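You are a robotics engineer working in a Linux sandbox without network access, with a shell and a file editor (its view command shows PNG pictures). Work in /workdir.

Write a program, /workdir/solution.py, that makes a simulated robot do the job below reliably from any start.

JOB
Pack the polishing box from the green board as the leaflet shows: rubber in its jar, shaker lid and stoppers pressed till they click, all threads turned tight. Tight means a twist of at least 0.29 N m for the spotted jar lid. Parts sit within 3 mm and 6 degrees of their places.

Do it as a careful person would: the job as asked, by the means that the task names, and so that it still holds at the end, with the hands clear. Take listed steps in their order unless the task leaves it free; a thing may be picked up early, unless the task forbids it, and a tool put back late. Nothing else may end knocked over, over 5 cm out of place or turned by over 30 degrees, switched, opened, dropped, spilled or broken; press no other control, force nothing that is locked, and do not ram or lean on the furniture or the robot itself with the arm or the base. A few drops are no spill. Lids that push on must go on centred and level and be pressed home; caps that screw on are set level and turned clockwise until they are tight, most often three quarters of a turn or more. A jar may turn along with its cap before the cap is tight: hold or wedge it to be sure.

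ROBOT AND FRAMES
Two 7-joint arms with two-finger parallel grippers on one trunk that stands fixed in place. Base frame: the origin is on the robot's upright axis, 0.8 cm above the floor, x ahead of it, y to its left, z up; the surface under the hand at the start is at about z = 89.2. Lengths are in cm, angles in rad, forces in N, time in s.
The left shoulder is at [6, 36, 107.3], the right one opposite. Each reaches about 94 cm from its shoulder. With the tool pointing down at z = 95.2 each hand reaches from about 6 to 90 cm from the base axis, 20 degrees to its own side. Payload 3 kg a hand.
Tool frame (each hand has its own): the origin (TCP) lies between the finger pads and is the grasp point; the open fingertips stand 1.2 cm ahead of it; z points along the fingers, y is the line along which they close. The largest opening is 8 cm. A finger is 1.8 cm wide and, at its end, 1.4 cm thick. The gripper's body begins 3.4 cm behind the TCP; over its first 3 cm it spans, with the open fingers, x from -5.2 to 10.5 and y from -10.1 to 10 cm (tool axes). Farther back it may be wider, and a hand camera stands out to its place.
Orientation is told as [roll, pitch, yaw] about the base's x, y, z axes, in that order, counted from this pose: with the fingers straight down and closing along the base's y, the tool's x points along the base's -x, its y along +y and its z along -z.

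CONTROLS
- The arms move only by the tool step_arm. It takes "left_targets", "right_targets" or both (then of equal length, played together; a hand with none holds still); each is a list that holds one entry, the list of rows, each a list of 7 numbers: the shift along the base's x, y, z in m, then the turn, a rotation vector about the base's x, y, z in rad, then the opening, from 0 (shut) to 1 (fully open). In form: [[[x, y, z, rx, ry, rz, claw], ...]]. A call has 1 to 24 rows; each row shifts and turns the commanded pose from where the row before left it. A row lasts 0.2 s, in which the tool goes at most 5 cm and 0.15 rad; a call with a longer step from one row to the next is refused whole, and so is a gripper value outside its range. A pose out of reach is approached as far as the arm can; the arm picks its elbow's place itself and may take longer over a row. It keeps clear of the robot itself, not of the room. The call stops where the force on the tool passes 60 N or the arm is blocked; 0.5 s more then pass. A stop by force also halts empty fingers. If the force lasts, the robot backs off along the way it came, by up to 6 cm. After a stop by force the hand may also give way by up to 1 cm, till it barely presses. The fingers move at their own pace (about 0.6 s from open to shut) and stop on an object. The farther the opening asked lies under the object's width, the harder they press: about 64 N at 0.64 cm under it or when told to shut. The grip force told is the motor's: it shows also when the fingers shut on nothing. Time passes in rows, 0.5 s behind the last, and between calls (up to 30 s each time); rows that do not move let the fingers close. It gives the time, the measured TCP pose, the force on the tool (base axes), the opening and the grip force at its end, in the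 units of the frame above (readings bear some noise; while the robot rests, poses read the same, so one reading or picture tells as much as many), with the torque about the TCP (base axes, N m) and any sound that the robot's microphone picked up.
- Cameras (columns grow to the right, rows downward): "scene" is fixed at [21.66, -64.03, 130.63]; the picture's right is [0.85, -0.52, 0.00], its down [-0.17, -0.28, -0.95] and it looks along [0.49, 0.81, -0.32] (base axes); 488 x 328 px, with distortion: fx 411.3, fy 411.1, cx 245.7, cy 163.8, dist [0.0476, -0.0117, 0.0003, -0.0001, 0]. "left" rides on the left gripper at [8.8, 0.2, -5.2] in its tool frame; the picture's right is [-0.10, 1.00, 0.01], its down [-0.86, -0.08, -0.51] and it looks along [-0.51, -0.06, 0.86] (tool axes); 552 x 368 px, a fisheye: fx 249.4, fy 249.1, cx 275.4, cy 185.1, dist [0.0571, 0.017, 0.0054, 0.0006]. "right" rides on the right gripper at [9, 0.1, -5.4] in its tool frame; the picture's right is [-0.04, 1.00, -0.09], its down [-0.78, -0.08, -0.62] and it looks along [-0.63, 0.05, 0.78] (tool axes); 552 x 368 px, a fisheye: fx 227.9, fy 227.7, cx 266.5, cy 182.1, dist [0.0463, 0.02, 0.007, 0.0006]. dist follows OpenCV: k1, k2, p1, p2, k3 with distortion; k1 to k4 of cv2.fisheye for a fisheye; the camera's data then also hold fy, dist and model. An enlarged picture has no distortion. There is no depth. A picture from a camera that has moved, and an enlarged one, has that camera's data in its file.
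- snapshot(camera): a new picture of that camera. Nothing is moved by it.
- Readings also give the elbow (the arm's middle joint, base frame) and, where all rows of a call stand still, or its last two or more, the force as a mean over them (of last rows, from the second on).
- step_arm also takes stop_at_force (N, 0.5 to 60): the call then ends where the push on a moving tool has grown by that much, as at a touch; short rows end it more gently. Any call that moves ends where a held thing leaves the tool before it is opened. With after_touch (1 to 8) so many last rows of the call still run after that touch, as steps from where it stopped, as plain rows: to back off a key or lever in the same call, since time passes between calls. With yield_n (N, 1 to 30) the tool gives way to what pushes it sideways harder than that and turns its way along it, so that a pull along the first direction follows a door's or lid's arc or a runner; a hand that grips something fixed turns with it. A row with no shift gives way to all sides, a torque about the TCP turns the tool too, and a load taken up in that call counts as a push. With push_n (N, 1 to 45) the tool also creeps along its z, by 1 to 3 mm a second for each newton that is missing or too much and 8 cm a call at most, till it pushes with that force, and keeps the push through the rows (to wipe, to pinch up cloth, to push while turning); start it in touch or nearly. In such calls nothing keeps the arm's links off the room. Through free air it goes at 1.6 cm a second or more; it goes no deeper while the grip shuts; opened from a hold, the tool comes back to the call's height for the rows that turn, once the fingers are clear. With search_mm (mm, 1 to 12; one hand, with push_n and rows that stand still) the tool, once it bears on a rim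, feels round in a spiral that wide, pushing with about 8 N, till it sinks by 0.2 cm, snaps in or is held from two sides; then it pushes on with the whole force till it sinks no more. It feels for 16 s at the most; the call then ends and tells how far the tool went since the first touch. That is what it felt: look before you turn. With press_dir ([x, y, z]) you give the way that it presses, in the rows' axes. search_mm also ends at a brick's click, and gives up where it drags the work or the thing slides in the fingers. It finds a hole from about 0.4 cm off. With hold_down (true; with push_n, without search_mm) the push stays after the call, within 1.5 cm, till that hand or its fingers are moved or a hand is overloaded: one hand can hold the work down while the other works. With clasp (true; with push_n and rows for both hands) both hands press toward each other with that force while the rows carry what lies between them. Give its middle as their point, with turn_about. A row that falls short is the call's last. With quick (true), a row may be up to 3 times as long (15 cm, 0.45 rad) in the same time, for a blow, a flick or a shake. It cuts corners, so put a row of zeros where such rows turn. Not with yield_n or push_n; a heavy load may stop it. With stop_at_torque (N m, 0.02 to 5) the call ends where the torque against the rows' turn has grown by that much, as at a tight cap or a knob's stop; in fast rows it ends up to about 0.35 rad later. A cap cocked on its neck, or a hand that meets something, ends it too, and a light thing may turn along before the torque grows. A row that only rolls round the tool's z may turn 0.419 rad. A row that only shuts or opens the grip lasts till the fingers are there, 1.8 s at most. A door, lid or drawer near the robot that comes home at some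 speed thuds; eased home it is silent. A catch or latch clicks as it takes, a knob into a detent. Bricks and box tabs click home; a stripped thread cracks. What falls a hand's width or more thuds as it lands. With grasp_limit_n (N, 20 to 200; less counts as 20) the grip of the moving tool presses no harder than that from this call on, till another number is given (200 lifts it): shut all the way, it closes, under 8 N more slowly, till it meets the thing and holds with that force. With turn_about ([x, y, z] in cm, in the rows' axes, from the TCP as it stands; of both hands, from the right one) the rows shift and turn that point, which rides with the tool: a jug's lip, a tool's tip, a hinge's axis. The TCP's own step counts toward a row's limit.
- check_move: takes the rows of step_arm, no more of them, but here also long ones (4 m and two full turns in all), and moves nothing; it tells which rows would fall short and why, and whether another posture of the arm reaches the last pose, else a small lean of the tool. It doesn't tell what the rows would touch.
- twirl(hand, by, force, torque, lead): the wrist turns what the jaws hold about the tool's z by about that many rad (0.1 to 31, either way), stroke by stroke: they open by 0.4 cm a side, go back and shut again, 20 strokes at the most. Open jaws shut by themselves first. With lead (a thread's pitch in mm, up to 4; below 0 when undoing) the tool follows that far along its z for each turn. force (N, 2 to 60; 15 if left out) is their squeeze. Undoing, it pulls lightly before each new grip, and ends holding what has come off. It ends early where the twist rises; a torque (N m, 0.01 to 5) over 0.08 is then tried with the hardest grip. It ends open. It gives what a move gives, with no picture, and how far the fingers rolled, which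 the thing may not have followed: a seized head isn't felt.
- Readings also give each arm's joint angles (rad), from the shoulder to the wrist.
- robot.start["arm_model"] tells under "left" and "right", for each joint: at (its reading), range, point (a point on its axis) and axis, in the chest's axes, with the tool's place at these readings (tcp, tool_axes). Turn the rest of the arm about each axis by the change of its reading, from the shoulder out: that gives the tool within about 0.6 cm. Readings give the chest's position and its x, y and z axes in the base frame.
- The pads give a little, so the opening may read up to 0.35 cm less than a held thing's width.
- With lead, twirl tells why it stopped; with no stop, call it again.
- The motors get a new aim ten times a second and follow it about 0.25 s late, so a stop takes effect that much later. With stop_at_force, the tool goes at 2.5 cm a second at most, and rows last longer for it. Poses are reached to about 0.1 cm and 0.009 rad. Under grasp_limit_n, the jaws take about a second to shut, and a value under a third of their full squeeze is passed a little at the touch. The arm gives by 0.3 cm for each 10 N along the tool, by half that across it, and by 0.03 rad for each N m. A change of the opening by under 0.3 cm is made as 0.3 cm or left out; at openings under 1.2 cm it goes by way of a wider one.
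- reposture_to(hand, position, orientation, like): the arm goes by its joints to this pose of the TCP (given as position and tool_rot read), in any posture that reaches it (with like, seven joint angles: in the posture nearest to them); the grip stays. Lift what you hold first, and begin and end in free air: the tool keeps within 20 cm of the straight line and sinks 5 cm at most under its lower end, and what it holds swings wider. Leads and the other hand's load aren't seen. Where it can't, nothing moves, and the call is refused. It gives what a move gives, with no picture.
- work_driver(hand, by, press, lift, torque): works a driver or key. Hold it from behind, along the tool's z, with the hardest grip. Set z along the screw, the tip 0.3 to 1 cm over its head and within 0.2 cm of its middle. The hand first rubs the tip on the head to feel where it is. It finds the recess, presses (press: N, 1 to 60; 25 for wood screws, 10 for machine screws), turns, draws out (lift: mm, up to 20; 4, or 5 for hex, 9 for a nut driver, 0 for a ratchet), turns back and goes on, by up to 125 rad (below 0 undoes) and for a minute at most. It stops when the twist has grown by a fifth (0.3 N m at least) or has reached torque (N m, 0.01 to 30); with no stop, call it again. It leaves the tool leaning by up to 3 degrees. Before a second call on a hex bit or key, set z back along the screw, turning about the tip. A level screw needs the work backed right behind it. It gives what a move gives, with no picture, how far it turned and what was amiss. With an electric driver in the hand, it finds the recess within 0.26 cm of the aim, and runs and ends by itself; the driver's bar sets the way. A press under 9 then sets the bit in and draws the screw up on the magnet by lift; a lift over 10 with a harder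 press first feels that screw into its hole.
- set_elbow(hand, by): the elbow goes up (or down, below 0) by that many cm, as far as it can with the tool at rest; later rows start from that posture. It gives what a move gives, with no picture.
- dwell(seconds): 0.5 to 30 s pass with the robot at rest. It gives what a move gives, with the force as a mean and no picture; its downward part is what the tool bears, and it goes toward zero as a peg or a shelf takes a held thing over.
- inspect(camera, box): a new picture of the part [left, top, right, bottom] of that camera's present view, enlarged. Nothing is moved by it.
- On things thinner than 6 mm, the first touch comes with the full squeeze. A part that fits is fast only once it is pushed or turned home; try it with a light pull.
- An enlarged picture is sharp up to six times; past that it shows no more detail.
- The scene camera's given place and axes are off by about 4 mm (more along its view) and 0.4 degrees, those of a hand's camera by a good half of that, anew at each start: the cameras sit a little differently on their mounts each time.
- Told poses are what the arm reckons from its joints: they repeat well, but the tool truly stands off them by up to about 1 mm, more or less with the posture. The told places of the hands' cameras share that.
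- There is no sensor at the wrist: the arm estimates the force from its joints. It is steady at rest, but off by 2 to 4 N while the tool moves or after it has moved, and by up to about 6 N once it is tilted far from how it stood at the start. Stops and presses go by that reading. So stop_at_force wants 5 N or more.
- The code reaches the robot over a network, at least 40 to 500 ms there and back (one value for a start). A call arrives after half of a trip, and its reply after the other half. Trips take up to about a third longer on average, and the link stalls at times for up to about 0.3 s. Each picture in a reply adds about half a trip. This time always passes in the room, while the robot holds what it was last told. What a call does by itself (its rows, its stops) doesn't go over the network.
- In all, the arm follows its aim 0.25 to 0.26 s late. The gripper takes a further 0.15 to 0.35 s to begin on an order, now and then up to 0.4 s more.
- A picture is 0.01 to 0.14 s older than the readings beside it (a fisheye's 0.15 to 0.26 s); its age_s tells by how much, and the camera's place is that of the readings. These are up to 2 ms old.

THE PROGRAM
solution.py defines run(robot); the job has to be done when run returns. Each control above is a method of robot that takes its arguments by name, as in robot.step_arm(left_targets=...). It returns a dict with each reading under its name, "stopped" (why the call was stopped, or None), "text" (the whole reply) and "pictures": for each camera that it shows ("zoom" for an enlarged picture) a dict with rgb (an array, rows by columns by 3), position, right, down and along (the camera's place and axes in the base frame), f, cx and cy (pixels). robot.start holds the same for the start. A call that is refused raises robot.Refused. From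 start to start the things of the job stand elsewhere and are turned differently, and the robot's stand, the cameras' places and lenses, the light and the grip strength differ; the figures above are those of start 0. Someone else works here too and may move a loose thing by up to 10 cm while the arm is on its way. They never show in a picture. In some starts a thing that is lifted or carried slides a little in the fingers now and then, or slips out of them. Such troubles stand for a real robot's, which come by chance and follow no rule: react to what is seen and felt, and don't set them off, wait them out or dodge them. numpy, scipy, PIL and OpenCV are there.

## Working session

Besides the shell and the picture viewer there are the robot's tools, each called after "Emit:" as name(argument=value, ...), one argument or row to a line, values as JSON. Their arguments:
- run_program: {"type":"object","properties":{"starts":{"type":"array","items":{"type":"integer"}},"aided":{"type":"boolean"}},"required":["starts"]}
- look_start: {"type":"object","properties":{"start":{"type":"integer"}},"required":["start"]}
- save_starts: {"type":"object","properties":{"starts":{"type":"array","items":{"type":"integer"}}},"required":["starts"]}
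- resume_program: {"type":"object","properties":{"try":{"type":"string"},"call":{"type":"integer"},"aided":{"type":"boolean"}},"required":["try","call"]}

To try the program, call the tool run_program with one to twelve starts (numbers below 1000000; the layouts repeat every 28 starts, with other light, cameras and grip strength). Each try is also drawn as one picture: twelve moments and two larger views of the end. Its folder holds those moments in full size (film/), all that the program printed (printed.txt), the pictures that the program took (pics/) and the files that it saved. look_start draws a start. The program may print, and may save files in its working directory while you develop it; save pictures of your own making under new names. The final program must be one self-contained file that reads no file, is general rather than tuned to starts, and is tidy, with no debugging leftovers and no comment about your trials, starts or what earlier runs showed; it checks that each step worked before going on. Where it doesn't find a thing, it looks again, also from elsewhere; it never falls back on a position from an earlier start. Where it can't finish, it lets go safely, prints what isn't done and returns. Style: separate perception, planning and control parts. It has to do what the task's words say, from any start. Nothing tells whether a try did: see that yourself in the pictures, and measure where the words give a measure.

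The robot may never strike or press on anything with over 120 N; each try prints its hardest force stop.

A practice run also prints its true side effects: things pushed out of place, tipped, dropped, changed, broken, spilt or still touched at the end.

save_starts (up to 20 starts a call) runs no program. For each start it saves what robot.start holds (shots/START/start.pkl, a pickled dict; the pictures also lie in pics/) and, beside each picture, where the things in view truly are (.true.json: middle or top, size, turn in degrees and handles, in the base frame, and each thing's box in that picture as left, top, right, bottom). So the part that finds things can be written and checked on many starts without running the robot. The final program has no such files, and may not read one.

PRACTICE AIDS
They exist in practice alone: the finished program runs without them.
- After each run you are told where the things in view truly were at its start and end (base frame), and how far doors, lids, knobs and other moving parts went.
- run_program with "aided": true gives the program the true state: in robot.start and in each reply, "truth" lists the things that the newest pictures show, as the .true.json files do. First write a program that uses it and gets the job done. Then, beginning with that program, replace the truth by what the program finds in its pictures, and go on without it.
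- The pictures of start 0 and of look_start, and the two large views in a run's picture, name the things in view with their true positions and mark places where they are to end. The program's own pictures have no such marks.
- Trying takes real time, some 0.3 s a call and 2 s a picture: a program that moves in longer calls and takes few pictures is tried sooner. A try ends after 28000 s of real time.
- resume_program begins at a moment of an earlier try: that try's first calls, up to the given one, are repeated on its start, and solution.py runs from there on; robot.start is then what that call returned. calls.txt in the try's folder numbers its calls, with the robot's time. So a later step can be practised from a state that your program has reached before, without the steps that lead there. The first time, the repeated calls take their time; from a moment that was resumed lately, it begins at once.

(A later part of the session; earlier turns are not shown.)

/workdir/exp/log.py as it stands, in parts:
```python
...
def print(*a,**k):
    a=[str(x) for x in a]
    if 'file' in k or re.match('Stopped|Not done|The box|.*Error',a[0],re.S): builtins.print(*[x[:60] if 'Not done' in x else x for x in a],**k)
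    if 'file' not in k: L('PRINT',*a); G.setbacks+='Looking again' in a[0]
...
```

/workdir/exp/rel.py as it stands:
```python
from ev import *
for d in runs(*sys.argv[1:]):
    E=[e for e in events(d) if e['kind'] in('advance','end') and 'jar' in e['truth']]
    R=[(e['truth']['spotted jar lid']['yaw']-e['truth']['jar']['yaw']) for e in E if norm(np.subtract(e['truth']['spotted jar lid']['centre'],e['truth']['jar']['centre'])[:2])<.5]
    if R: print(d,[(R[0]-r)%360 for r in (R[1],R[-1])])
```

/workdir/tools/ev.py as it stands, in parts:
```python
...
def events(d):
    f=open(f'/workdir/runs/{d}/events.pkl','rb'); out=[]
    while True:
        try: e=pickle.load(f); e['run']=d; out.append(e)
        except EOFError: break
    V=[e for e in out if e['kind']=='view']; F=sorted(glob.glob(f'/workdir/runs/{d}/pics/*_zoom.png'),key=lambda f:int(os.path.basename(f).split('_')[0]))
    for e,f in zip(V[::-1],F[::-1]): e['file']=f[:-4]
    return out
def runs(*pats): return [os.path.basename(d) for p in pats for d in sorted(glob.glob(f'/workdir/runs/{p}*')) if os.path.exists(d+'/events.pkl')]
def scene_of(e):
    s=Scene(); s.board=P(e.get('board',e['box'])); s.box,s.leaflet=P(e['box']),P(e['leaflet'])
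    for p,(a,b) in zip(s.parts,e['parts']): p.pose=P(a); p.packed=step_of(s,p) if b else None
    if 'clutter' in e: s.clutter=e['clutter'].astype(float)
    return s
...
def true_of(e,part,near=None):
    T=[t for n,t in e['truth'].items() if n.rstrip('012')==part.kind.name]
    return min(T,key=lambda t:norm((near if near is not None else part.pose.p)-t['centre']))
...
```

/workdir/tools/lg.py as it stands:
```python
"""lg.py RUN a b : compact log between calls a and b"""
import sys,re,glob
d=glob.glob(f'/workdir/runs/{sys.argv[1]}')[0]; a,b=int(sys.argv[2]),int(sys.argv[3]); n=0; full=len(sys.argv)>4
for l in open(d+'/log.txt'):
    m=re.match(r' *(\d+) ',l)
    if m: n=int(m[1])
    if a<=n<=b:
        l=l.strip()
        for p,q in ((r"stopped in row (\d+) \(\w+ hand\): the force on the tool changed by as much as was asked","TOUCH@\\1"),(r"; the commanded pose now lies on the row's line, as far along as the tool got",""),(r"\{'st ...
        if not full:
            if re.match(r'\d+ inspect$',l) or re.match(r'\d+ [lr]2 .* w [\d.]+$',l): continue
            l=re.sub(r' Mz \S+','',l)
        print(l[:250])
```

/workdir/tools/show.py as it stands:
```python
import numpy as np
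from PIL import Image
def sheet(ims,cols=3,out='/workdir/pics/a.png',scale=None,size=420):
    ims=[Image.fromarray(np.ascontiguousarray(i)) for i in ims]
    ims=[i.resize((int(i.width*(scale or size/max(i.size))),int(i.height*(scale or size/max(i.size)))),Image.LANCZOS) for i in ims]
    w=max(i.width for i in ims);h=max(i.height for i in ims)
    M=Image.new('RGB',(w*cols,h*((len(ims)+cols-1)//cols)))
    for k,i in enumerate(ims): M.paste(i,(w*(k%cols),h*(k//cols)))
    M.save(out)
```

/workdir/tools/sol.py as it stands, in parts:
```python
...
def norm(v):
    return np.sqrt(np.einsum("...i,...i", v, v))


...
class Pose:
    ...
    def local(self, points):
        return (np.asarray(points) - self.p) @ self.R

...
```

Emit:
run_program(
  starts=[96,98,85,107,108,109,110,111,112,113,114,115],
  aided=true,
)

```text
start 96: the program ran to its end; ended at 1458 s after 805 calls; force stops 0; side effects: none; picture: runs/037_start96/film.png
truly, at the start (base frame, cm): stone polish bottle middle [31.2, -27.8, 92.2], turned -116.0 degrees; stone spirit bottle middle [55.0, -51.1, 91.9], turned 155.0 degrees; stone oil bottle middle [35.8, -21.8, 91.6], turned 64.0 degrees; small rubber jar middle [77.2, -1.5, 94.5], turned 168.0 degrees; small polishing rubber middle [71.1, 0.2, 93.9], turned -49.0 degrees; pumice shaker middle [73.9, 19.7, 91.6], turned 155.0 degrees; short polish brush middle [64.7, 11.3, 97.3], turned -36.0 degrees; shellac stick middle [53.4, -29.4, 91.8], turned -95.0 degrees; small cork block middle [50.2, -38.5, 93.3], turned -62.0 degrees; cork stopper middle [44.7, -17.5, 91.0], turned 75.0 degrees; cork stopper middle [48.1, -29.9, 92.2], turned 86.0 degrees; cork stopper middle [65.1, -33.0, 92.2], turned -70.0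 degrees; spotted jar lid middle [82.2, 4.4, 91.8], turned -60.0 degrees; shaker lid middle [91.6, 6.7, 90.5], turned 84.0 degrees; fitted polishing box middle [63.1, -13.5, 93.6], turned -117.0 degrees; baize work board middle [63.3, -13.6, 91.8], turned -117.0 degrees
truly, at the end (base frame, cm): stone polish bottle middle [70.4, -8.3, 97.2], turned 65.0 degrees; stone spirit bottle middle [67.3, -14.9, 97.2], turned 89.0 degrees; stone oil bottle middle [64.3, -20.8, 97.2], turned -39.0 degrees; small rubber jar middle [62.9, -5.1, 96.7], turned -175.0 degrees; small polishing rubber middle [63.0, -5.2, 96.5], turned -117.0 degrees; pumice shaker middle [59.4, -11.3, 95.9], turned 57.0 degrees; short polish brush middle [62.7, -24.6, 98.5], turned -12.0 degrees; shellac stick middle [58.9, -22.7, 95.7], turned 154.0 degrees; small cork block middle [56.1, -17.8, 95.7], turned -116.0 degrees; cork stopper middle [64.3, -20.8, 102.2], turned 160.0 degrees; cork stopper middle [70.4, -8.3, 102.2], turned -180.0 degrees; cork stopper middle [67.3, -14.9, 102.2], turned 15.0 degrees; spotted jar lid middle [62.9, -5.1, 99.8], turned -160.0 degrees; shaker lid middle [59.4, -11.3, 97.9], turned 157.0 degrees
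The box is packed.

start 98: the program ran to its end; ended at 1224 s after 646 calls; force stops 0; side effects: none; picture: runs/037_start98/film.png
truly, at the start (base frame, cm): stone polish bottle middle [77.3, -11.8, 96.3], turned -41.0 degrees; stone spirit bottle middle [69.9, -27.0, 92.1], turned 165.0 degrees; stone oil bottle middle [59.5, 6.1, 96.3], turned -82.0 degrees; small rubber jar middle [86.4, 26.5, 94.8], turned -120.0 degrees; small polishing rubber middle [86.2, 36.8, 94.1], turned 38.0 degrees; pumice shaker middle [68.7, 30.7, 93.6], turned -61.0 degrees; short polish brush middle [72.6, 37.8, 97.7], turned -118.0 degrees; shellac stick middle [67.3, -3.5, 92.0], turned 51.0 degrees; small cork block middle [60.8, -17.2, 93.2], turned 68.0 degrees; cork stopper middle [49.6, -9.8, 91.3], turned -134.0 degrees; cork stopper middle [58.1, -2.2, 92.5], turned 88.0 degrees; cork stopper middle [54.4, -16.9, 91.2], turned -163.0 degrees; spotted jar lid middle [75.4, 45.2, 90.9], turned -64.0 degrees; shaker lid middle [83.3, 45.5, 90.7], turned 90.0 degrees; fitted polishing box middle [73.9, 10.8, 93.9], turned -106.0 degrees; baize work board middle [74.1, 10.8, 92.1], turned -106.0 degrees
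truly, at the end (base frame, cm): stone polish bottle middle [80.4, 17.0, 97.5], turned -88.0 degrees; stone spirit bottle middle [78.1, 10.1, 97.5], turned -22.0 degrees; stone oil bottle middle [76.3, 3.7, 97.5], turned 31.0 degrees; small rubber jar middle [72.3, 18.7, 97.0], turned 51.0 degrees; small polishing rubber middle [72.5, 19.0, 96.7], turned 14.0 degrees; pumice shaker middle [69.9, 12.2, 96.2], turned -70.0 degrees; short polish brush middle [75.6, -0.4, 98.8], turned 111.0 degrees; shellac stick middle [71.3, 0.9, 96.0], turned 74.0 degrees; small cork block middle [67.7, 5.2, 96.0], turned 74.0 degrees; cork stopper middle [76.3, 3.7, 102.5], turned -70.0 degrees; cork stopper middle [80.4, 17.0, 102.5], turned 92.0 degrees; cork stopper middle [78.1, 10.1, 102.5], turned 166.0 degrees; spotted jar lid middle [72.3, 18.7, 100.0], turned -83.0 degrees; shaker lid middle [69.9, 12.2, 98.2], turned -36.0 degrees
The box is packed.

start 85: the program ran to its end; ended at 1291 s after 634 calls; force stops 0; side effects: none; picture: runs/037_start85/film.png
truly, at the start (base frame, cm): stone polish bottle middle [54.2, -23.7, 95.1], turned -66.0 degrees; stone spirit bottle middle [62.1, -23.9, 95.1], turned -31.0 degrees; stone oil bottle middle [59.6, -19.3, 95.1], turned -46.0 degrees; small rubber jar middle [76.5, 12.2, 93.6], turned -164.0 degrees; small polishing rubber middle [72.3, 33.1, 91.8], turned -25.0 degrees; pumice shaker middle [66.9, 16.4, 92.4], turned 35.0 degrees; short polish brush middle [65.6, 26.1, 96.5], turned -139.0 degrees; shellac stick middle [51.5, -14.6, 90.9], turned 103.0 degrees; small cork block middle [43.3, -3.8, 90.3], turned 95.0 degrees; cork stopper middle [42.0, -21.6, 91.3], turned 85.0 degrees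; cork stopper middle [44.1, -29.6, 90.1], turned 106.0 degrees; cork stopper middle [57.4, -35.1, 90.1], turned 170.0 degrees; spotted jar lid middle [80.9, 24.8, 90.5], turned -180.0 degrees; shaker lid middle [87.7, 16.9, 89.6], turned 23.0 degrees; fitted polishing box middle [63.4, -0.8, 92.7], turned -114.0 degrees; baize work board middle [63.6, -0.8, 90.9], turned -114.0 degrees
truly, at the end (base frame, cm): stone polish bottle middle [70.6, 4.6, 96.3], turned -114.0 degrees; stone spirit bottle middle [67.7, -2.1, 96.3], turned 55.0 degrees; stone oil bottle middle [64.9, -8.2, 96.3], turned -29.0 degrees; small rubber jar middle [62.9, 7.5, 95.8], turned 137.0 degrees; small polishing rubber middle [63.3, 7.4, 95.6], turned -53.0 degrees; pumice shaker middle [59.7, 1.3, 95.0], turned -179.0 degrees; short polish brush middle [63.7, -12.0, 97.6], turned 101.0 degrees; shellac stick middle [59.7, -10.2, 94.8], turned -24.0 degrees; small cork block middle [56.6, -5.6, 94.8], turned -114.0 degrees; cork stopper middle [70.6, 4.6, 101.4], turned 117.0 degrees; cork stopper middle [67.7, -2.1, 101.4], turned -173.0 degrees; cork stopper middle [64.9, -8.2, 101.4], turned 56.0 degrees; spotted jar lid middle [62.9, 7.5, 98.9], turned -20.0 degrees; shaker lid middle [59.7, 1.3, 97.1], turned -111.0 degrees
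The box is packed.

start 107: the program ran to its end; ended at 1125 s after 578 calls; force stops 0; side effects: none; picture: runs/037_start107/film.png
truly, at the start (base frame, cm): stone polish bottle middle [67.1, -20.1, 96.9], turned -47.0 degrees; stone spirit bottle middle [68.5, -25.0, 96.9], turned -85.0 degrees; stone oil bottle middle [59.0, -13.9, 96.9], turned 52.0 degrees; small rubber jar middle [73.2, 17.6, 95.4], turned 143.0 degrees; small polishing rubber middle [84.7, 26.2, 93.5], turned -98.0 degrees; pumice shaker middle [67.0, 22.0, 94.2], turned -119.0 degrees; short polish brush middle [59.6, 28.1, 98.3], turned -5.0 degrees; shellac stick middle [54.1, -13.6, 92.6], turned 146.0 degrees; small cork block middle [47.5, -29.5, 92.1], turned 130.0 degrees; cork stopper middle [46.5, -8.1, 93.1], turned 80.0 degrees; cork stopper middle [42.7, -23.7, 93.1], turned 9.0 degrees; cork stopper middle [63.8, -30.5, 91.9], turned 99.0 degrees; spotted jar lid middle [77.5, 28.9, 92.2], turned -172.0 degrees; shaker lid middle [65.2, 38.6, 91.3], turned -42.0 degrees; leaflet middle [86.8, -5.1, 104.0], turned -104.0 degrees; fitted polishing box middle [61.9, 1.2, 94.5], turned -104.0 degrees
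truly, at the end (base frame, cm): stone polish bottle middle [68.1, 7.7, 98.1], turned -53.0 degrees; stone spirit bottle middle [66.4, 0.6, 98.1], turned -10.0 degrees; stone oil bottle middle [64.7, -5.9, 98.1], turned 58.0 degrees; small rubber jar middle [60.1, 9.1, 97.6], turned 92.0 degrees; small polishing rubber middle [60.0, 9.2, 97.3], turned 82.0 degrees; pumice shaker middle [57.9, 2.6, 96.8], turned 158.0 degrees; short polish brush middle [64.0, -9.8, 99.4], turned -115.0 degrees; shellac stick middle [59.9, -8.9, 96.6], turned 166.0 degrees; small cork block middle [56.0, -4.7, 96.6], turned 76.0 degrees; cork stopper middle [68.1, 7.7, 103.1], turned -35.0 degrees; cork stopper middle [64.7, -5.9, 103.1], turned 25.0 degrees; cork stopper middle [66.4, 0.6, 103.1], turned 154.0 degrees; spotted jar lid middle [60.1, 9.1, 100.6], turned -42.0 degrees; shaker lid middle [57.9, 2.6, 98.8], turned -156.0 degrees
The box is packed.

start 108: the program ran to its end; ended at 1039 s after 568 calls; force stops 0; side effects: none; picture: runs/037_start108/film.png
truly, at the start (base frame, cm): stone polish bottle middle [73.5, -19.9, 95.7], turned -145.0 degrees; stone spirit bottle middle [74.5, -24.5, 95.7], turned 34.0 degrees; stone oil bottle middle [66.3, -15.5, 95.7], turned -144.0 degrees; small rubber jar middle [77.1, 18.5, 94.2], turned 139.0 degrees; small polishing rubber middle [81.5, 30.5, 92.3], turned -164.0 degrees; pumice shaker middle [66.3, 21.1, 93.0], turned -101.0 degrees; short polish brush middle [61.4, 27.8, 97.1], turned -115.0 degrees; shellac stick middle [60.8, -14.6, 91.4], turned 151.0 degrees; small cork block middle [62.5, -26.4, 93.0], turned -38.0 degrees; cork stopper middle [59.6, -21.9, 91.9], turned -81.0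 degrees; cork stopper middle [48.2, -16.0, 90.7], turned -73.0 degrees; cork stopper middle [47.0, -26.0, 90.7], turned 136.0 degrees; spotted jar lid middle [70.1, 35.5, 90.3], turned -94.0 degrees; shaker lid middle [67.8, 27.2, 91.3], turned 138.0 degrees; fitted polishing box middle [65.9, 1.2, 93.3], turned -100.0 degrees; baize work board middle [66.1, 1.2, 91.5], turned -100.0 degrees
truly, at the end (base frame, cm): stone polish bottle middle [71.5, 8.1, 96.9], turned 125.0 degrees; stone spirit bottle middle [70.4, 0.9, 96.9], turned 155.0 degrees; stone oil bottle middle [69.3, -5.7, 96.9], turned -104.0 degrees; small rubber jar middle [63.3, 8.9, 96.4], turned -121.0 degrees; small polishing rubber middle [63.3, 8.7, 96.1], turned -121.0 degrees; pumice shaker middle [61.8, 2.1, 95.6], turned 179.0 degrees; short polish brush middle [69.0, -9.8, 98.2], turned 119.0 degrees; shellac stick middle [64.6, -9.0, 95.4], turned -10.0 degrees; small cork block middle [60.3, -5.2, 95.4], turned 80.0 degrees; cork stopper middle [69.3, -5.7, 101.9], turned -70.0 degrees; cork stopper middle [70.4, 0.9, 101.9], turned -162.0 degrees; cork stopper middle [71.5, 8.1, 101.9], turned -152.0 degrees; spotted jar lid middle [63.3, 8.9, 99.4], turned -80.0 degrees; shaker lid middle [61.8, 2.1, 97.6], turned 79.0 degrees
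The box is packed.

start 109: the program ran to its end; ended at 967 s after 524 calls; force stops 0; side effects: none; picture: runs/037_start109/film.png
truly, at the start (base frame, cm): stone polish bottle middle [61.5, -25.9, 95.2], turned -17.0 degrees; stone spirit bottle middle [56.1, -4.8, 95.2], turned 175.0 degrees; stone oil bottle middle [49.8, -16.1, 94.0], turned -77.0 degrees; small rubber jar middle [83.4, 14.3, 93.7], turned 107.0 degrees; small polishing rubber middle [78.4, 34.4, 91.8], turned 102.0 degrees; pumice shaker middle [69.4, 19.4, 92.5], turned -93.0 degrees; short polish brush middle [68.9, 26.1, 96.5], turned 79.0 degrees; shellac stick middle [62.6, -17.3, 91.0], turned 6.0 degrees; small cork block middle [53.6, -26.2, 92.0], turned -76.0 degrees; cork stopper middle [70.8, -31.0, 90.2], turned -21.0 degrees; cork stopper middle [71.4, -15.8, 91.4], turned 107.0 degrees; cork stopper middle [76.5, -27.7, 90.2], turned -110.0 degrees; spotted jar lid middle [78.6, 24.4, 91.0], turned -88.0 degrees; shaker lid middle [90.4, 22.1, 90.9], turned -94.0 degrees; fitted polishing box middle [70.6, 1.1, 92.8], turned -108.0 degrees; baize work board middle [70.8, 1.1, 91.0], turned -108.0 degrees
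truly, at the end (base frame, cm): stone polish bottle middle [77.3, 7.1, 96.4], turned 136.0 degrees; stone spirit bottle middle [75.1, 0.3, 96.4], turned -63.0 degrees; stone oil bottle middle [73.0, -6.1, 96.4], turned 15.0 degrees; small rubber jar middle [69.3, 9.0, 95.9], turned -104.0 degrees; small polishing rubber middle [69.4, 9.0, 95.6], turned -10.0 degrees; pumice shaker middle [66.7, 2.7, 95.1], turned -140.0 degrees; short polish brush middle [72.2, -10.0, 97.7], turned -70.0 degrees; shellac stick middle [67.9, -8.7, 94.9], turned 73.0 degrees; small cork block middle [64.4, -4.4, 94.9], turned -108.0 degrees; cork stopper middle [77.3, 7.1, 101.4], turned -59.0 degrees; cork stopper middle [73.0, -6.1, 101.4], turned 109.0 degrees; cork stopper middle [75.1, 0.3, 101.4], turned 82.0 degrees; spotted jar lid middle [69.3, 9.0, 99.0], turned -149.0 degrees; shaker lid middle [66.7, 2.7, 97.1], turned -32.0 degrees
The box is packed.

start 110: the program ran to its end; ended at 933 s after 534 calls; force stops 0; side effects: none; picture: runs/037_start110/film.png
truly, at the start (base frame, cm): stone polish bottle middle [45.5, -10.9, 95.4], turned 102.0 degrees; stone spirit bottle middle [68.6, -9.7, 95.4], turned 171.0 degrees; stone oil bottle middle [57.9, -14.4, 95.4], turned 27.0 degrees; small rubber jar middle [75.1, 30.4, 93.9], turned 11.0 degrees; small polishing rubber middle [86.0, 38.0, 92.0], turned -30.0 degrees; pumice shaker middle [65.8, 46.7, 91.5], turned -152.0 degrees; short polish brush middle [60.7, 40.2, 96.8], turned -104.0 degrees; shellac stick middle [56.8, -5.3, 91.1], turned 51.0 degrees; small cork block middle [70.8, -15.0, 92.7], turned -27.0 degrees; cork stopper middle [47.6, 7.8, 90.4], turned 136.0 degrees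; cork stopper middle [49.3, 2.1, 91.6], turned 94.0 degrees; cork stopper middle [42.2, -3.1, 90.4], turned 1.0 degrees; spotted jar lid middle [64.2, 31.6, 91.2], turned 142.0 degrees; shaker lid middle [80.1, 35.4, 91.0], turned -94.0 degrees; fitted polishing box middle [63.8, 13.4, 93.0], turned -103.0 degrees; baize work board middle [64.0, 13.4, 91.2], turned -103.0 degrees
truly, at the end (base frame, cm): stone polish bottle middle [69.8, 20.1, 96.6], turned 135.0 degrees; stone spirit bottle middle [68.3, 12.9, 96.6], turned 78.0 degrees; stone oil bottle middle [66.8, 6.3, 96.6], turned 44.0 degrees; small rubber jar middle [61.8, 21.3, 96.1], turned -72.0 degrees; small polishing rubber middle [61.6, 21.1, 95.8], turned -174.0 degrees; pumice shaker middle [59.8, 14.6, 95.3], turned 135.0 degrees; short polish brush middle [66.3, 2.5, 97.9], turned -173.0 degrees; shellac stick middle [62.0, 3.3, 95.1], turned 78.0 degrees; small cork block middle [58.0, 7.3, 95.1], turned 77.0 degrees; cork stopper middle [69.8, 20.1, 101.6], turned 153.0 degrees; cork stopper middle [68.3, 12.9, 101.6], turned 51.0 degrees; cork stopper middle [66.8, 6.3, 101.6], turned 28.0 degrees; spotted jar lid middle [61.8, 21.3, 99.1], turned -137.0 degrees; shaker lid middle [59.8, 14.6, 97.3], turned -124.0 degrees
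The box is packed.

start 111: the program ran to its end; ended at 972 s after 575 calls; force stops 0; side effects: none; picture: runs/037_start111/film.png
truly, at the start (base frame, cm): stone polish bottle middle [78.8, -3.7, 96.0], turned -73.0 degrees; stone spirit bottle middle [76.6, -12.4, 96.0], turned 111.0 degrees; stone oil bottle middle [71.6, -0.5, 96.0], turned -72.0 degrees; small rubber jar middle [76.8, 49.5, 93.3], turned 138.0 degrees; small polishing rubber middle [68.7, 34.2, 93.8], turned -4.0 degrees; pumice shaker middle [84.3, 33.5, 93.3], turned -46.0 degrees; short polish brush middle [64.7, 40.3, 97.3], turned 170.0 degrees; shellac stick middle [64.8, -4.5, 91.7], turned 142.0 degrees; small cork block middle [68.4, -13.3, 93.3], turned 24.0 degrees; cork stopper middle [54.6, -9.6, 92.2], turned -137.0 degrees; cork stopper middle [59.2, -16.7, 90.9], turned 178.0 degrees; cork stopper middle [63.9, -10.7, 92.2], turned -125.0 degrees; spotted jar lid middle [92.8, 40.8, 90.6], turned 6.0 degrees; shaker lid middle [78.7, 41.7, 91.6], turned 46.0 degrees
truly, at the end (base frame, cm): stone polish bottle middle [77.1, 21.8, 97.2], turned -145.0 degrees; stone spirit bottle middle [75.7, 14.5, 97.2], turned 49.0 degrees; stone oil bottle middle [74.4, 7.9, 97.2], turned -95.0 degrees; small rubber jar middle [68.8, 22.8, 96.7], turned 113.0 degrees; small polishing rubber middle [68.9, 23.0, 96.4], turned 43.0 degrees; pumice shaker middle [67.1, 15.9, 95.9], turned 32.0 degrees; short polish brush middle [74.2, 3.8, 98.5], turned 48.0 degrees; shellac stick middle [69.8, 4.8, 95.7], turned -12.0 degrees; small cork block middle [65.6, 8.6, 95.7], turned 78.0 degrees; cork stopper middle [77.1, 21.8, 102.2], turned -69.0 degrees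; cork stopper middle [74.5, 7.9, 102.2], turned -38.0 degrees; cork stopper middle [75.7, 14.5, 102.2], turned -107.0 degrees; spotted jar lid middle [68.8, 22.8, 99.7], turned -159.0 degrees; shaker lid middle [67.1, 15.9, 97.9], turned 54.0 degrees
The box is packed.

start 112: the program ran to its end; ended at 1194 s after 605 calls; force stops 0; side effects: none; picture: runs/037_start112/film.png
truly, at the start (base frame, cm): stone polish bottle middle [74.8, -4.9, 95.3], turned 53.0 degrees; stone spirit bottle middle [70.1, -24.2, 91.2], turned 164.0 degrees; stone oil bottle middle [67.9, -2.7, 95.3], turned -139.0 degrees; small rubber jar middle [68.9, 51.0, 92.6], turned -79.0 degrees; small polishing rubber middle [77.0, 48.2, 92.0], turned -172.0 degrees; pumice shaker middle [69.9, 34.2, 92.6], turned -74.0 degrees; short polish brush middle [65.4, 44.1, 96.6], turned 174.0 degrees; shellac stick middle [58.8, -3.2, 91.1], turned 131.0 degrees; small cork block middle [50.8, -15.3, 90.5], turned 19.0 degrees; cork stopper middle [57.9, -8.5, 91.5], turned -40.0 degrees; cork stopper middle [51.1, 2.3, 90.3], turned 140.0 degrees; cork stopper middle [47.7, -5.7, 90.3], turned 83.0 degrees; spotted jar lid middle [74.4, 40.6, 91.1], turned 110.0 degrees; shaker lid middle [90.7, 38.5, 89.8], turned 155.0 degrees; fitted polishing box middle [68.5, 14.6, 92.9], turned -104.0 degrees; baize work board middle [68.7, 14.6, 91.1], turned -104.0 degrees
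truly, at the end (base frame, cm): stone polish bottle middle [74.7, 21.2, 96.5], turned -30.0 degrees; stone spirit bottle middle [72.8, 14.1, 96.5], turned -151.0 degrees; stone oil bottle middle [71.3, 7.6, 96.5], turned -123.0 degrees; small rubber jar middle [66.6, 22.5, 96.0], turned -155.0 degrees; small polishing rubber middle [66.5, 22.4, 95.8], turned 135.0 degrees; pumice shaker middle [64.5, 16.0, 95.2], turned -39.0 degrees; short polish brush middle [70.7, 3.6, 97.8], turned 68.0 degrees; shellac stick middle [66.4, 4.6, 95.0], turned -14.0 degrees; small cork block middle [62.5, 8.7, 95.0], turned -104.0 degrees; cork stopper middle [74.7, 21.2, 101.5], turned -74.0 degrees; cork stopper middle [72.8, 14.1, 101.5], turned 27.0 degrees; cork stopper middle [71.3, 7.6, 101.5], turned -103.0 degrees; spotted jar lid middle [66.6, 22.5, 99.1], turned 74.0 degrees; shaker lid middle [64.5, 16.0, 97.2], turned 22.0 degrees
The box is packed.

start 113: the program ran to its end; ended at 1602 s after 742 calls; force stops 0; side effects: none; picture: runs/037_start113/film.png
truly, at the start (base frame, cm): stone polish bottle middle [54.2, -23.7, 95.1], turned -66.0 degrees; stone spirit bottle middle [62.1, -23.9, 95.1], turned -31.0 degrees; stone oil bottle middle [59.6, -19.3, 95.1], turned -46.0 degrees; small rubber jar middle [76.5, 12.2, 93.6], turned -164.0 degrees; small polishing rubber middle [72.3, 33.1, 91.8], turned -25.0 degrees; pumice shaker middle [66.9, 16.4, 92.4], turned 35.0 degrees; short polish brush middle [65.6, 26.1, 96.5], turned -139.0 degrees; shellac stick middle [51.5, -14.6, 90.9], turned 103.0 degrees; small cork block middle [43.0, -3.9, 90.3], turned 96.0 degrees; cork stopper middle [42.0, -21.6, 91.3], turned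 85.0 degrees; cork stopper middle [43.8, -30.0, 90.1], turned 105.0 degrees; cork stopper middle [57.3, -35.7, 90.1], turned 174.0 degrees; spotted jar lid middle [81.0, 25.0, 90.5], turned -179.0 degrees; shaker lid middle [87.7, 16.9, 89.6], turned 25.0 degrees; fitted polishing box middle [63.4, -0.8, 92.7], turned -114.0 degrees; baize work board middle [63.6, -0.8, 90.9], turned -114.0 degrees
truly, at the end (base frame, cm): stone polish bottle middle [70.7, 4.4, 96.3], turned -91.0 degrees; stone spirit bottle middle [67.7, -2.4, 96.3], turned 20.0 degrees; stone oil bottle middle [65.1, -8.5, 96.3], turned -49.0 degrees; small rubber jar middle [62.9, 7.2, 95.8], turned 107.0 degrees; small polishing rubber middle [63.1, 7.0, 95.6], turned -86.0 degrees; pumice shaker middle [59.7, 1.0, 95.0], turned -166.0 degrees; short polish brush middle [63.8, -12.2, 97.6], turned 91.0 degrees; shellac stick middle [59.7, -10.5, 94.8], turned 155.0 degrees; small cork block middle [56.6, -5.8, 94.8], turned -114.0 degrees; cork stopper middle [70.7, 4.4, 101.4], turned 120.0 degrees; cork stopper middle [67.7, -2.4, 101.4], turned -139.0 degrees; cork stopper middle [65.1, -8.5, 101.4], turned 4.0 degrees; spotted jar lid middle [62.9, 7.2, 98.9], turned -69.0 degrees; shaker lid middle [59.7, 1.0, 97.1], turned -109.0 degrees
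The box is packed.

start 114: the program ran to its end; ended at 1073 s after 549 calls; force stops 0; side effects: none; picture: runs/037_start114/film.png
truly, at the start (base frame, cm): stone polish bottle middle [69.3, -22.0, 95.5], turned 177.0 degrees; stone spirit bottle middle [65.9, -29.1, 95.5], turned -49.0 degrees; stone oil bottle middle [61.7, -18.7, 95.5], turned -52.0 degrees; small rubber jar middle [68.0, 34.5, 92.8], turned -18.0 degrees; small polishing rubber middle [63.6, 23.0, 93.4], turned 85.0 degrees; pumice shaker middle [68.4, 15.3, 92.8], turned 127.0 degrees; short polish brush middle [59.1, 29.3, 96.8], turned -38.0 degrees; shellac stick middle [55.9, -17.3, 91.3], turned 127.0 degrees; small cork block middle [49.7, -29.2, 92.4], turned -120.0 degrees; cork stopper middle [55.4, -25.6, 91.7], turned 69.0 degrees; cork stopper middle [46.0, -10.4, 90.5], turned 78.0 degrees; cork stopper middle [48.5, -5.1, 90.5], turned -42.0 degrees; spotted jar lid middle [72.0, 24.1, 91.3], turned -118.0 degrees; shaker lid middle [82.5, 26.4, 90.6], turned -99.0 degrees; fitted polishing box middle [63.6, -0.1, 93.1], turned -100.0 degrees; baize work board middle [63.8, -0.2, 91.3], turned -100.0 degrees
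truly, at the end (base frame, cm): stone polish bottle middle [69.4, 6.7, 96.7], turned 97.0 degrees; stone spirit bottle middle [68.1, -0.4, 96.7], turned -29.0 degrees; stone oil bottle middle [66.9, -7.0, 96.7], turned -38.0 degrees; small rubber jar middle [61.2, 7.7, 96.2], turned -67.0 degrees; small polishing rubber middle [61.0, 7.7, 96.0], turned 75.0 degrees; pumice shaker middle [59.5, 0.9, 95.4], turned 18.0 degrees; short polish brush middle [66.5, -10.9, 98.0], turned 12.0 degrees; shellac stick middle [62.2, -10.3, 95.2], turned 80.0 degrees; small cork block middle [58.0, -6.3, 95.2], turned -99.0 degrees; cork stopper middle [69.4, 6.7, 101.8], turned 4.0 degrees; cork stopper middle [66.9, -7.0, 101.8], turned -26.0 degrees; cork stopper middle [68.1, -0.4, 101.8], turned -151.0 degrees; spotted jar lid middle [61.2, 7.7, 99.3], turned -47.0 degrees; shaker lid middle [59.5, 0.9, 97.5], turned -132.0 degrees
The box is packed.

start 115: the program ran to its end; ended at 1231 s after 679 calls; force stops 0; side effects: none; picture: runs/037_start115/film.png
truly, at the start (base frame, cm): stone polish bottle middle [66.4, -21.8, 96.8], turned -93.0 degrees; stone spirit bottle middle [65.7, -41.1, 92.7], turned -19.0 degrees; stone oil bottle middle [41.3, -17.7, 92.4], turned 71.0 degrees; small rubber jar middle [72.6, 16.2, 95.3], turned 136.0 degrees; small polishing rubber middle [76.8, 29.4, 93.5], turned 159.0 degrees; pumice shaker middle [63.2, 14.2, 94.1], turned -28.0 degrees; short polish brush middle [66.8, 23.9, 98.2], turned -63.0 degrees; shellac stick middle [59.6, -21.5, 92.6], turned 12.0 degrees; small cork block middle [60.6, -26.5, 94.1], turned 172.0 degrees; cork stopper middle [52.5, -22.9, 93.4], turned 143.0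 degrees; cork stopper middle [53.7, -19.1, 93.4], turned -114.0 degrees; cork stopper middle [52.2, -28.4, 93.0], turned 47.0 degrees; spotted jar lid middle [88.6, 21.2, 92.1], turned 44.0 degrees; shaker lid middle [69.2, 31.2, 91.3], turned 178.0 degrees; fitted polishing box middle [67.8, -3.0, 94.4], turned -107.0 degrees; baize work board middle [68.0, -3.1, 92.6], turned -107.0 degrees
truly, at the end (base frame, cm): stone polish bottle middle [74.4, 3.4, 98.0], turned 170.0 degrees; stone spirit bottle middle [72.4, -3.6, 98.0], turned -148.0 degrees; stone oil bottle middle [70.3, -10.0, 98.0], turned -7.0 degrees; small rubber jar middle [66.5, 5.1, 97.5], turned 82.0 degrees; small polishing rubber middle [66.4, 5.2, 97.3], turned 85.0 degrees; pumice shaker middle [64.1, -1.2, 96.7], turned -22.0 degrees; short polish brush middle [69.6, -14.1, 99.3], turned -3.0 degrees; shellac stick middle [65.3, -12.7, 96.5], turned -17.0 degrees; small cork block middle [61.7, -8.4, 96.5], turned -107.0 degrees; cork stopper middle [74.4, 3.4, 103.0], turned -124.0 degrees; cork stopper middle [72.4, -3.6, 103.0], turned -110.0 degrees; cork stopper middle [70.3, -10.0, 103.0], turned 60.0 degrees; spotted jar lid middle [66.5, 5.1, 100.6], turned 136.0 degrees; shaker lid middle [64.1, -1.2, 98.7], turned 179.0 degrees
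The box is packed.
```

```bash
cd /workdir && cat > tools/chk.py <<'E'
from ev import *
import collections
D=collections.defaultdict(list)
for d in runs(*sys.argv[1:]):
    e=events(d)[-1]; s=scene_of(e)
    for p in s.parts:
        if p.packed:
            t=true_of(e,p); o=(s.box*p.packed.place).local(t['centre']); D[p.kind.name].append((norm(o[:2]),o[2],t.get('tilt',0),d))
for k,v in D.items():
    a=np.array([x[:3] for x in v]); print(f'{k:16}',len(v),'xy',np.percentile(a[:,0],[50,90,100]),'z',np.percentile(a[:,1],[0,50,100]),'tilt',np.percentile(a[:,2]%180,[50,90,100]),max(v)[3])
E
./py tools/chk.py 028 029 037; ./py tools/sm.py 037; ./py exp/rel.py 037; grep -h -A14 "> review" runs/037*/log.txt | grep shows_down | sort -t'[' -k2 | head -20
```

```text
spirit bottle    28 xy [0.1  0.19 0.22] z [-0.15 -0.03  0.04] tilt [0. 0. 0.] 037_start112
oil bottle       28 xy [0.12 0.18 0.27] z [-0.15 -0.03  0.04] tilt [0. 0. 0.] 037_start111
polish bottle    28 xy [0.11 0.16 0.32] z [-0.15 -0.03  0.04] tilt [0. 0. 0.] 037_start111
spotted jar lid  28 xy [0.13 0.24 0.29] z [-0.44 -0.36 -0.25] tilt [0. 0. 0.] 028_start41
cork block       28 xy [0.1  0.19 0.28] z [-0.15 -0.03  0.04] tilt [0. 0. 0.] 037_start111
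shellac stick    28 xy [0.09 0.22 0.42] z [-0.15 -0.03  0.04] tilt [0. 0. 0.] 037_start111
shaker           28 xy [0.09 0.14 0.21] z [-0.15 -0.03  0.04] tilt [0. 0. 0.] 029_start84
jar              30 xy [0.13 0.23 0.29] z [-0.15 -0.03  0.04] tilt [0. 0. 0.] 028_start41
shaker lid       28 xy [0.09 0.14 0.21] z [-0.35 -0.21 -0.16] tilt [0. 0. 0.] 029_start84
brush            28 xy [0.1  0.19 0.52] z [-0.2  -0.08 -0.01] tilt [0.  0.6 2. ] 037_start111
rubber           29 xy [0.2  0.37 0.43] z [-0.03  0.09  0.16] tilt [0. 0. 0.] 037_start85
stopper          84 xy [0.11 0.18 0.36] z [-0.35 -0.21 -0.16] tilt [0. 0. 0.] 037_start111
== 037_start107
. | . | 95 lid l[4,23] g65 0.59 | 185 shaker l[15,15]s | . | 235 polish r[7,8] rest | 266 spirit r[7,8] rest | 297 oil l[0,0] rest | . | 353 block r[-22,68,60,-30] rest | . | . | . | . | . | . | . | 548 brush l[7,8] !The box is packed. | END 578 1125.1 cpu 110.6798173
== 037_start108
 doubt shellac stick;62 jar l[0,0] SLIP !left arm stopped on its way. | 87 brush l[-45,45] rest | 113 rubber l[7,8] rest | . | . | 189 lid l[0,0] g60 0.88 | . | . | 315 stick l[7,8,45,-45] rest | . | . | . | . | . | . | . | . | 530 brush r[-22,68] !The box is packed. | END 568 1038.9 cpu 129.0244441
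== 037_start109
. | . | 96 lid l[0,0] g65 0.35 0.81 | . | . | 262 polish r[7,8] rest | . | . | . | . | . | . | . | . | 477 brush l[22,22]? !The box is packed. | END 524 967.2 cpu 98.836023162
== 037_start110
53 jar l[7,8] SLIP !left arm stopped on its way. | . | . | 121 lid l[0,0] g46 0.84 | . | . | 252 stick r[7,8,45,-45] rest | 285 stick r[45,-45]s | . | . | . | . | . | . | 435 stopper r[45,-23,-23,68] rest | . | 493 brush l[8,8]? !The box is packed. | END 534 932.5 cpu 102.45233564
== 037_start111
 doubt spirit bottle; doubt polish bottle; doubt shaker;84 jar l[8,8]? | . | 140 lid l[23,23] g50 0.76 | . | . | 270 stick l[-19,-8,45,-45] rest !shellac stick is not where it was. | 288 stick r[0,0,45,-45] rest | 320 stick r[45,-45]s | . | . | . | . | . | . | 487 stopper r[-23,68]s | 530 brush l[8,8]? !The box is packed. | END 575 971.7 cpu 121.73635297
== 037_start112
. | . | 91 lid l[0,0]s g32 0.62 | 188 shaker l[15,15]s | 213 lid l[-23,-23]s | 248 stick r[-34,53] SLIP !shellac stick was missed. | 275 stopper l[0,0] rest | . | 331 block r[-22,68,0,0] rest | . | . | . | 421 spirit r[0,0,53,-38] rest | . | . | . | . | 553 brush l[8,8]s !The box is packed. | END 605 1193.6 cpu 138.5440793
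== 037_start113
. | . | 91 lid l[6,23] g30 0.1 0.71 | . | 247 lid l[-15,-15]s | 284 polish r[7,8] rest | 315 oil r[0,0] rest | 344 stick l[1,0,45,-45] rest | 374 stick r[45,-45]s | 403 block l[-22,68,0,0] rest | . | . | . | . | . | 547 stopper r[45,-23,30,-60] rest | 582 stopper r[30,-60]s F0.81s F0.80 LEANTs F0.83 LEANT | 650 stopper r[45,-23,-23,68] rest | . | 701 brush l[8,8]? !The box is packed. | END 742 1602.2 cpu 145.9932057
== 037_start114
 doubt shaker; doubt shaker lid; doubt stopper;. | . | 122 lid l[0,0] g49 0.79 | . | 221 lid l[-14,-15] !shaker lid has shifted. | 226 lid l[-17,-15] SLIP !left arm stopped on its way. | . | 276 oil r[7,8] rest | 307 stick l[7,8,45,-45] rest | 335 stick r[45,-45]s | . | . | . | . | . | . | . | 516 brush l[-7,-8] !The box is packed. | END 549 1072.9 cpu 137.0885611
== 037_start115
 doubt oil bottle; doubt shaker; doubt shaker lid;. | . | 229 lid l[28,45]s F0.80s g44 0.69 | . | 346 lid l[0,0]s | 377 stick l[0,0,45,-45] rest | . | . | . | 469 spirit r[0,0,45,-45] rest | . | 519 oil l[8,8,45,-45] rest SLIP !left arm stopped on its way. | . | . | . | . | 650 brush r[-30,-30] !The box is packed. | END 679 1231.4 cpu 169.7347994
== 037_start85
 doubt polish bottle;. | . | 99 lid l[11,23] g62 0.74 | . | . | 238 stick r[-3,-3] rest | 263 stick l[0,0,45,-45] rest | . | 317 block l[-22,68,0,0] rest | 351 block l[0,0]? | . | . | . | 442 stopper l[0,0]s | 481 stopper r[45,-23,30,-60] rest | . | 548 stopper r[45,-23,-23,68] rest | . | 604 brush l[8,8] !The box is packed. | END 634 1290.8 cpu 155.4215690
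== 037_start96
 doubt oil bottle; doubt shaker; doubt stopper;100 jar r[-7,-7]s | . | 147 lid l[-15,-15]s g48 0.38 0.79 | 294 shaker l[7,8,45,-45] rest | 321 shaker r[15,15,45,-45] rest | . | 376 lid l[34,38]s | 408 stick r[-8,-8,45,-45] rest | 448 stick r[45,-45]? | . | 497 spirit r[0,0,45,-45] rest | . | . | 615 polish l[25,-68]? | . | 708 stopper r[17,60] !stopper has shifted. | . | 735 stopper r[0,0]s | 774 brush r[-8,-8] !The box is packed. | END 805 1457.6 cpu 179.4357137
== 037_start98
 doubt oil bottle; doubt polish bottle;. | 98 rubber l[-8,-8] !rubber is not where it was. | 117 rubber l[-1,-8,30,-60] rest | . | 173 lid l[7,8] g42 0.74 | . | 279 lid l[-8,-8]s | 310 stick r[-8,-8,45,-45] rest | 343 stick r[45,-45]s | . | . | . | 438 spirit r[0,0,53,-38] rest | . | . | . | 543 stopper l[45,-23,23,-68] rest | . | 601 brush l[15,15]? !The box is packed. | END 646 1224.1 cpu 149.1426848
037_start107 [271.0, 271.0]
037_start108 [270.0, 270.0]
037_start109 [270.0, 270.0]
037_start110 [270.0, 270.0]
037_start111 [270.0, 270.0]
037_start112 [263.0, 263.0]
037_start113 [270.0, 270.0]
037_start114 [270.0, 270.0]
037_start115 [268.0, 268.0]
037_start85 [269.0, 269.0]
037_start96 [267.0, 267.0]
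037_start98 [270.0, 270.0]
 < shows_down False shellac stick [0.46, 0.12]
 < shows_down False shellac stick [0.48, 0.14]
 < shows_down False shellac stick [0.48, 0.1]
 < shows_down False shellac stick [0.49, 0.1]
 < shows_down True shellac stick [0.53, 0.11]
 < shows_down True shellac stick [0.58, 0.14]
 < shows_down True cork block [0.61, 0.36]
 < shows_down True cork block [0.64, 0.28]
 < shows_down True shellac stick [0.65, 0.14]
 < shows_down True cork block [0.65, 0.36]
 < shows_down True shellac stick [0.69, 0.11]
 < shows_down True shellac stick [0.69, 0.15]
 < shows_down True brush [0.7, 0.23]
 < shows_down True shellac stick [0.72, 0.09]
 < shows_down True brush [0.73, 0.16]
 < shows_down True brush [0.73, 0.18]
 < shows_down True cork block [0.73, 0.29]
 < shows_down True cork block [0.74, 0.3]
 < shows_down True brush [0.77, 0.15]
 < shows_down True shellac stick [0.78, 0.1]
```

```bash
cd /workdir && cat exp/rel.py; ./py tools/lg.py 037_start112 91 135 | cut -c1-250
```

```text
from ev import *
for d in runs(*sys.argv[1:]):
    E=[e for e in events(d) if e['kind'] in('advance','end') and 'jar' in e['truth']]
    R=[(e['truth']['spotted jar lid']['yaw']-e['truth']['jar']['yaw']) for e in E if norm(np.subtract(e['truth']['spotted jar lid']['centre'],e['truth']['jar']['centre'])[:2])<.5]
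    if R: print(d,[(R[0]-r)%360 for r in (R[1],R[-1])])
< shows_down True [0.56,0.27]
< confirm rubber: [66.46,22.54,95.78] tilt 0 err [0.26,0.24,-0.02] tt 0
> advance =========== [rubber] call 91 t 197 cpu 32
> advance =========== [spotted jar lid] call 91 t 197 cpu 32
> run spotted jar lid: [74.47,40.76,91.26] tilt 0 err [0.07,0.16,0.16] tt 0 left leans [0,0] w 5.6 at [0,0,0.95] cost 1.4 to [66.46,22.54,99.53] SEAT
93 l13 [74.48,40.75,106.04] [-0.01,0.01,0.35] F [1,1,-1] w 7.95
95 l8 [74.48,40.75,94.37] [-0.01,0.01,0.35] F [2,1,1] w 7.95
97 l14 [74.49,40.79,92.24] [-0.01,0.01,0.35] F [3,1,2] w 7.95 sf
98 l3 [74.49,40.79,92.25] [-0.01,0.01,0.35] F [3,1,2] w 5.51 {grasp_limit_n: 45}
< take spotted jar lid: [74.47,40.76,91.25] tilt 0 err [0.07,0.06,0.15] tt 0
99 l8 [74.45,40.8,98.01] [-0.01,0.01,0.35] F [1,1,0] w 5.51   spotted jar lid@[74.3,40.7,96.9] y110 t0
100 l21 [66.55,22.63,103.67] [0,0.01,-1.11] F [2,2,1] w 5.51   spotted jar lid@[66.5,22.7,102.5] y26 t0
< regard spotted jar lid: [66.53,22.66,102.68] tilt 0 err [0.03,-0.04,0.18] tt 0 match 0.97
< sighted_place [0.11,0.03,0]
102 l5 [66.6,22.58,102.22] [0,0,-1.11] F [3,2,2] w 5.51   spotted jar lid@[66.5,22.6,101.1] y26 t0
< regard spotted jar lid: [66.59,22.61,101.23] tilt 0 err [0.09,0.01,0.13] tt 0 match 0.96
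< sighted_place [0.08,0.03,0]
104 l2 [66.54,22.43,102.11] [0,0.01,-1.11] F [3,2,2] w 5.51   spotted jar lid@[66.4,22.4,101] y26 t0
106 l2 [66.59,22.58,102.09] [0,0,-1.11] F [2,2,3] w 5.51   spotted jar lid@[66.5,22.6,101] y26 t0
> lower [66.55,22.54,100.52]
108 l19 [66.59,22.53,101.19] [-0.01,0.01,-1.11] F [1,0,2] w 5.51 sf TOUCH@10 spotted jar lid@[66.5,22.5,100.1] y26 t0
109 l4 [66.36,22.3,100.53] [0.02,0.02,-1.1] F [1,1,1] w 5.51 {push_n: 12,search_mm: 3} went: [-0.23,-0.25,0.05]|it sank and bears again,or is held from two sides
< lower True left 0.01
110 l2 [66.36,22.3,100.53] [0.02,0.02,-1.1] F [0,1,1] w 7.52   jar@[66.4,22.5,96] y-106 t0 spotted jar lid@[66.4,22.5,99.4] y26 t0
111 l3 [66.34,22.24,102.56] [0.02,0.02,-1.1] F [1,2,0] w 7.52
< run spotted jar lid: [66.46,22.54,99.53] tilt 0 err [0.06,0.04,0.13] tt 0
114 l11 [59.01,16.86,119.01] [0.16,-0.19,-0.72] F [2,3,1] w 0
< follow_box [68.56,14.67,90.55] true [68.5,14.6,92.9] board [68.73,14.64,90.55] true [68.7,14.6,91.1]
< shows_down True [1.15,0.38]
< confirm spotted jar lid: [66.61,22.58,99.53] tilt 0 err [0.21,0.08,0.13] tt 0
> advance =========== [spotted jar lid] call 117 t 248 cpu 37
> screw spotted jar lid: [66.61,22.58,99.53] tilt 0 err [0.21,0.08,0.13] tt 0
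119 l24 [66.71,22.59,103.46] [0,0,1.5] F [3,1,0] w 7.36
122 l7 [66.6,22.63,100.52] [0,0,1.5] F [2,1,3] w 7.36 sf
123 l3 [66.61,22.63,100.51] [0,0,1.5] F [2,1,2] w 5.48 {grasp_limit_n: 200}  rubber@[66.4,22.3,95.8] y178 t0
< take_lid grip 32.7
124 l5 [66.72,22.58,100.5] [0,0,1] F [1,1,18] w 5.48 {push_n: 18}  jar@[66.6,22.4,96] y-111 t0 spotted jar lid@[66.6,22.4,99.3] y-2 t0
125 l5 [66.76,22.53,100.47] [0,0,0.5] F [1,1,19] w 5.48 {push_n: 18}
126 l5 [66.78,22.46,100.43] [0,-0.01,0] F [0,1,17] w 5.48 {push_n: 18}
127 l5 [66.75,22.42,100.39] [0,-0.01,-0.5] F [0,1,17] w 5.48 {push_n: 18}
128 l5 [66.69,22.38,100.37] [0.01,-0.01,-1] F [3,-2,20] w 5.48 {push_n: 18}
129 l5 [66.67,22.37,100.33] [0.01,0,-1.5] F [-2,0,19] w 5.48 {push_n: 18}
130 l5 [66.62,22.38,100.3] [0.01,0.01,-2] F [0,0,18] w 5.48 {push_n: 18}
131 l5 [66.58,22.43,100.26] [0.01,0.01,-2.5] F [-2,1,18] w 5.48 {push_n: 18}  spotted jar lid@[66.6,22.5,99.1] y157 t0
132 l5 [66.57,22.51,100.22] [0,0.01,-3] F [-3,5,19] w 5.48 {push_n: 18}
133 l5 [66.58,22.59,100.24] [0,0.02,2.78] F [-4,4,18] w 5.48 {push_n: 18}  rubber@[66.4,22.5,95.8] y132 t0
```

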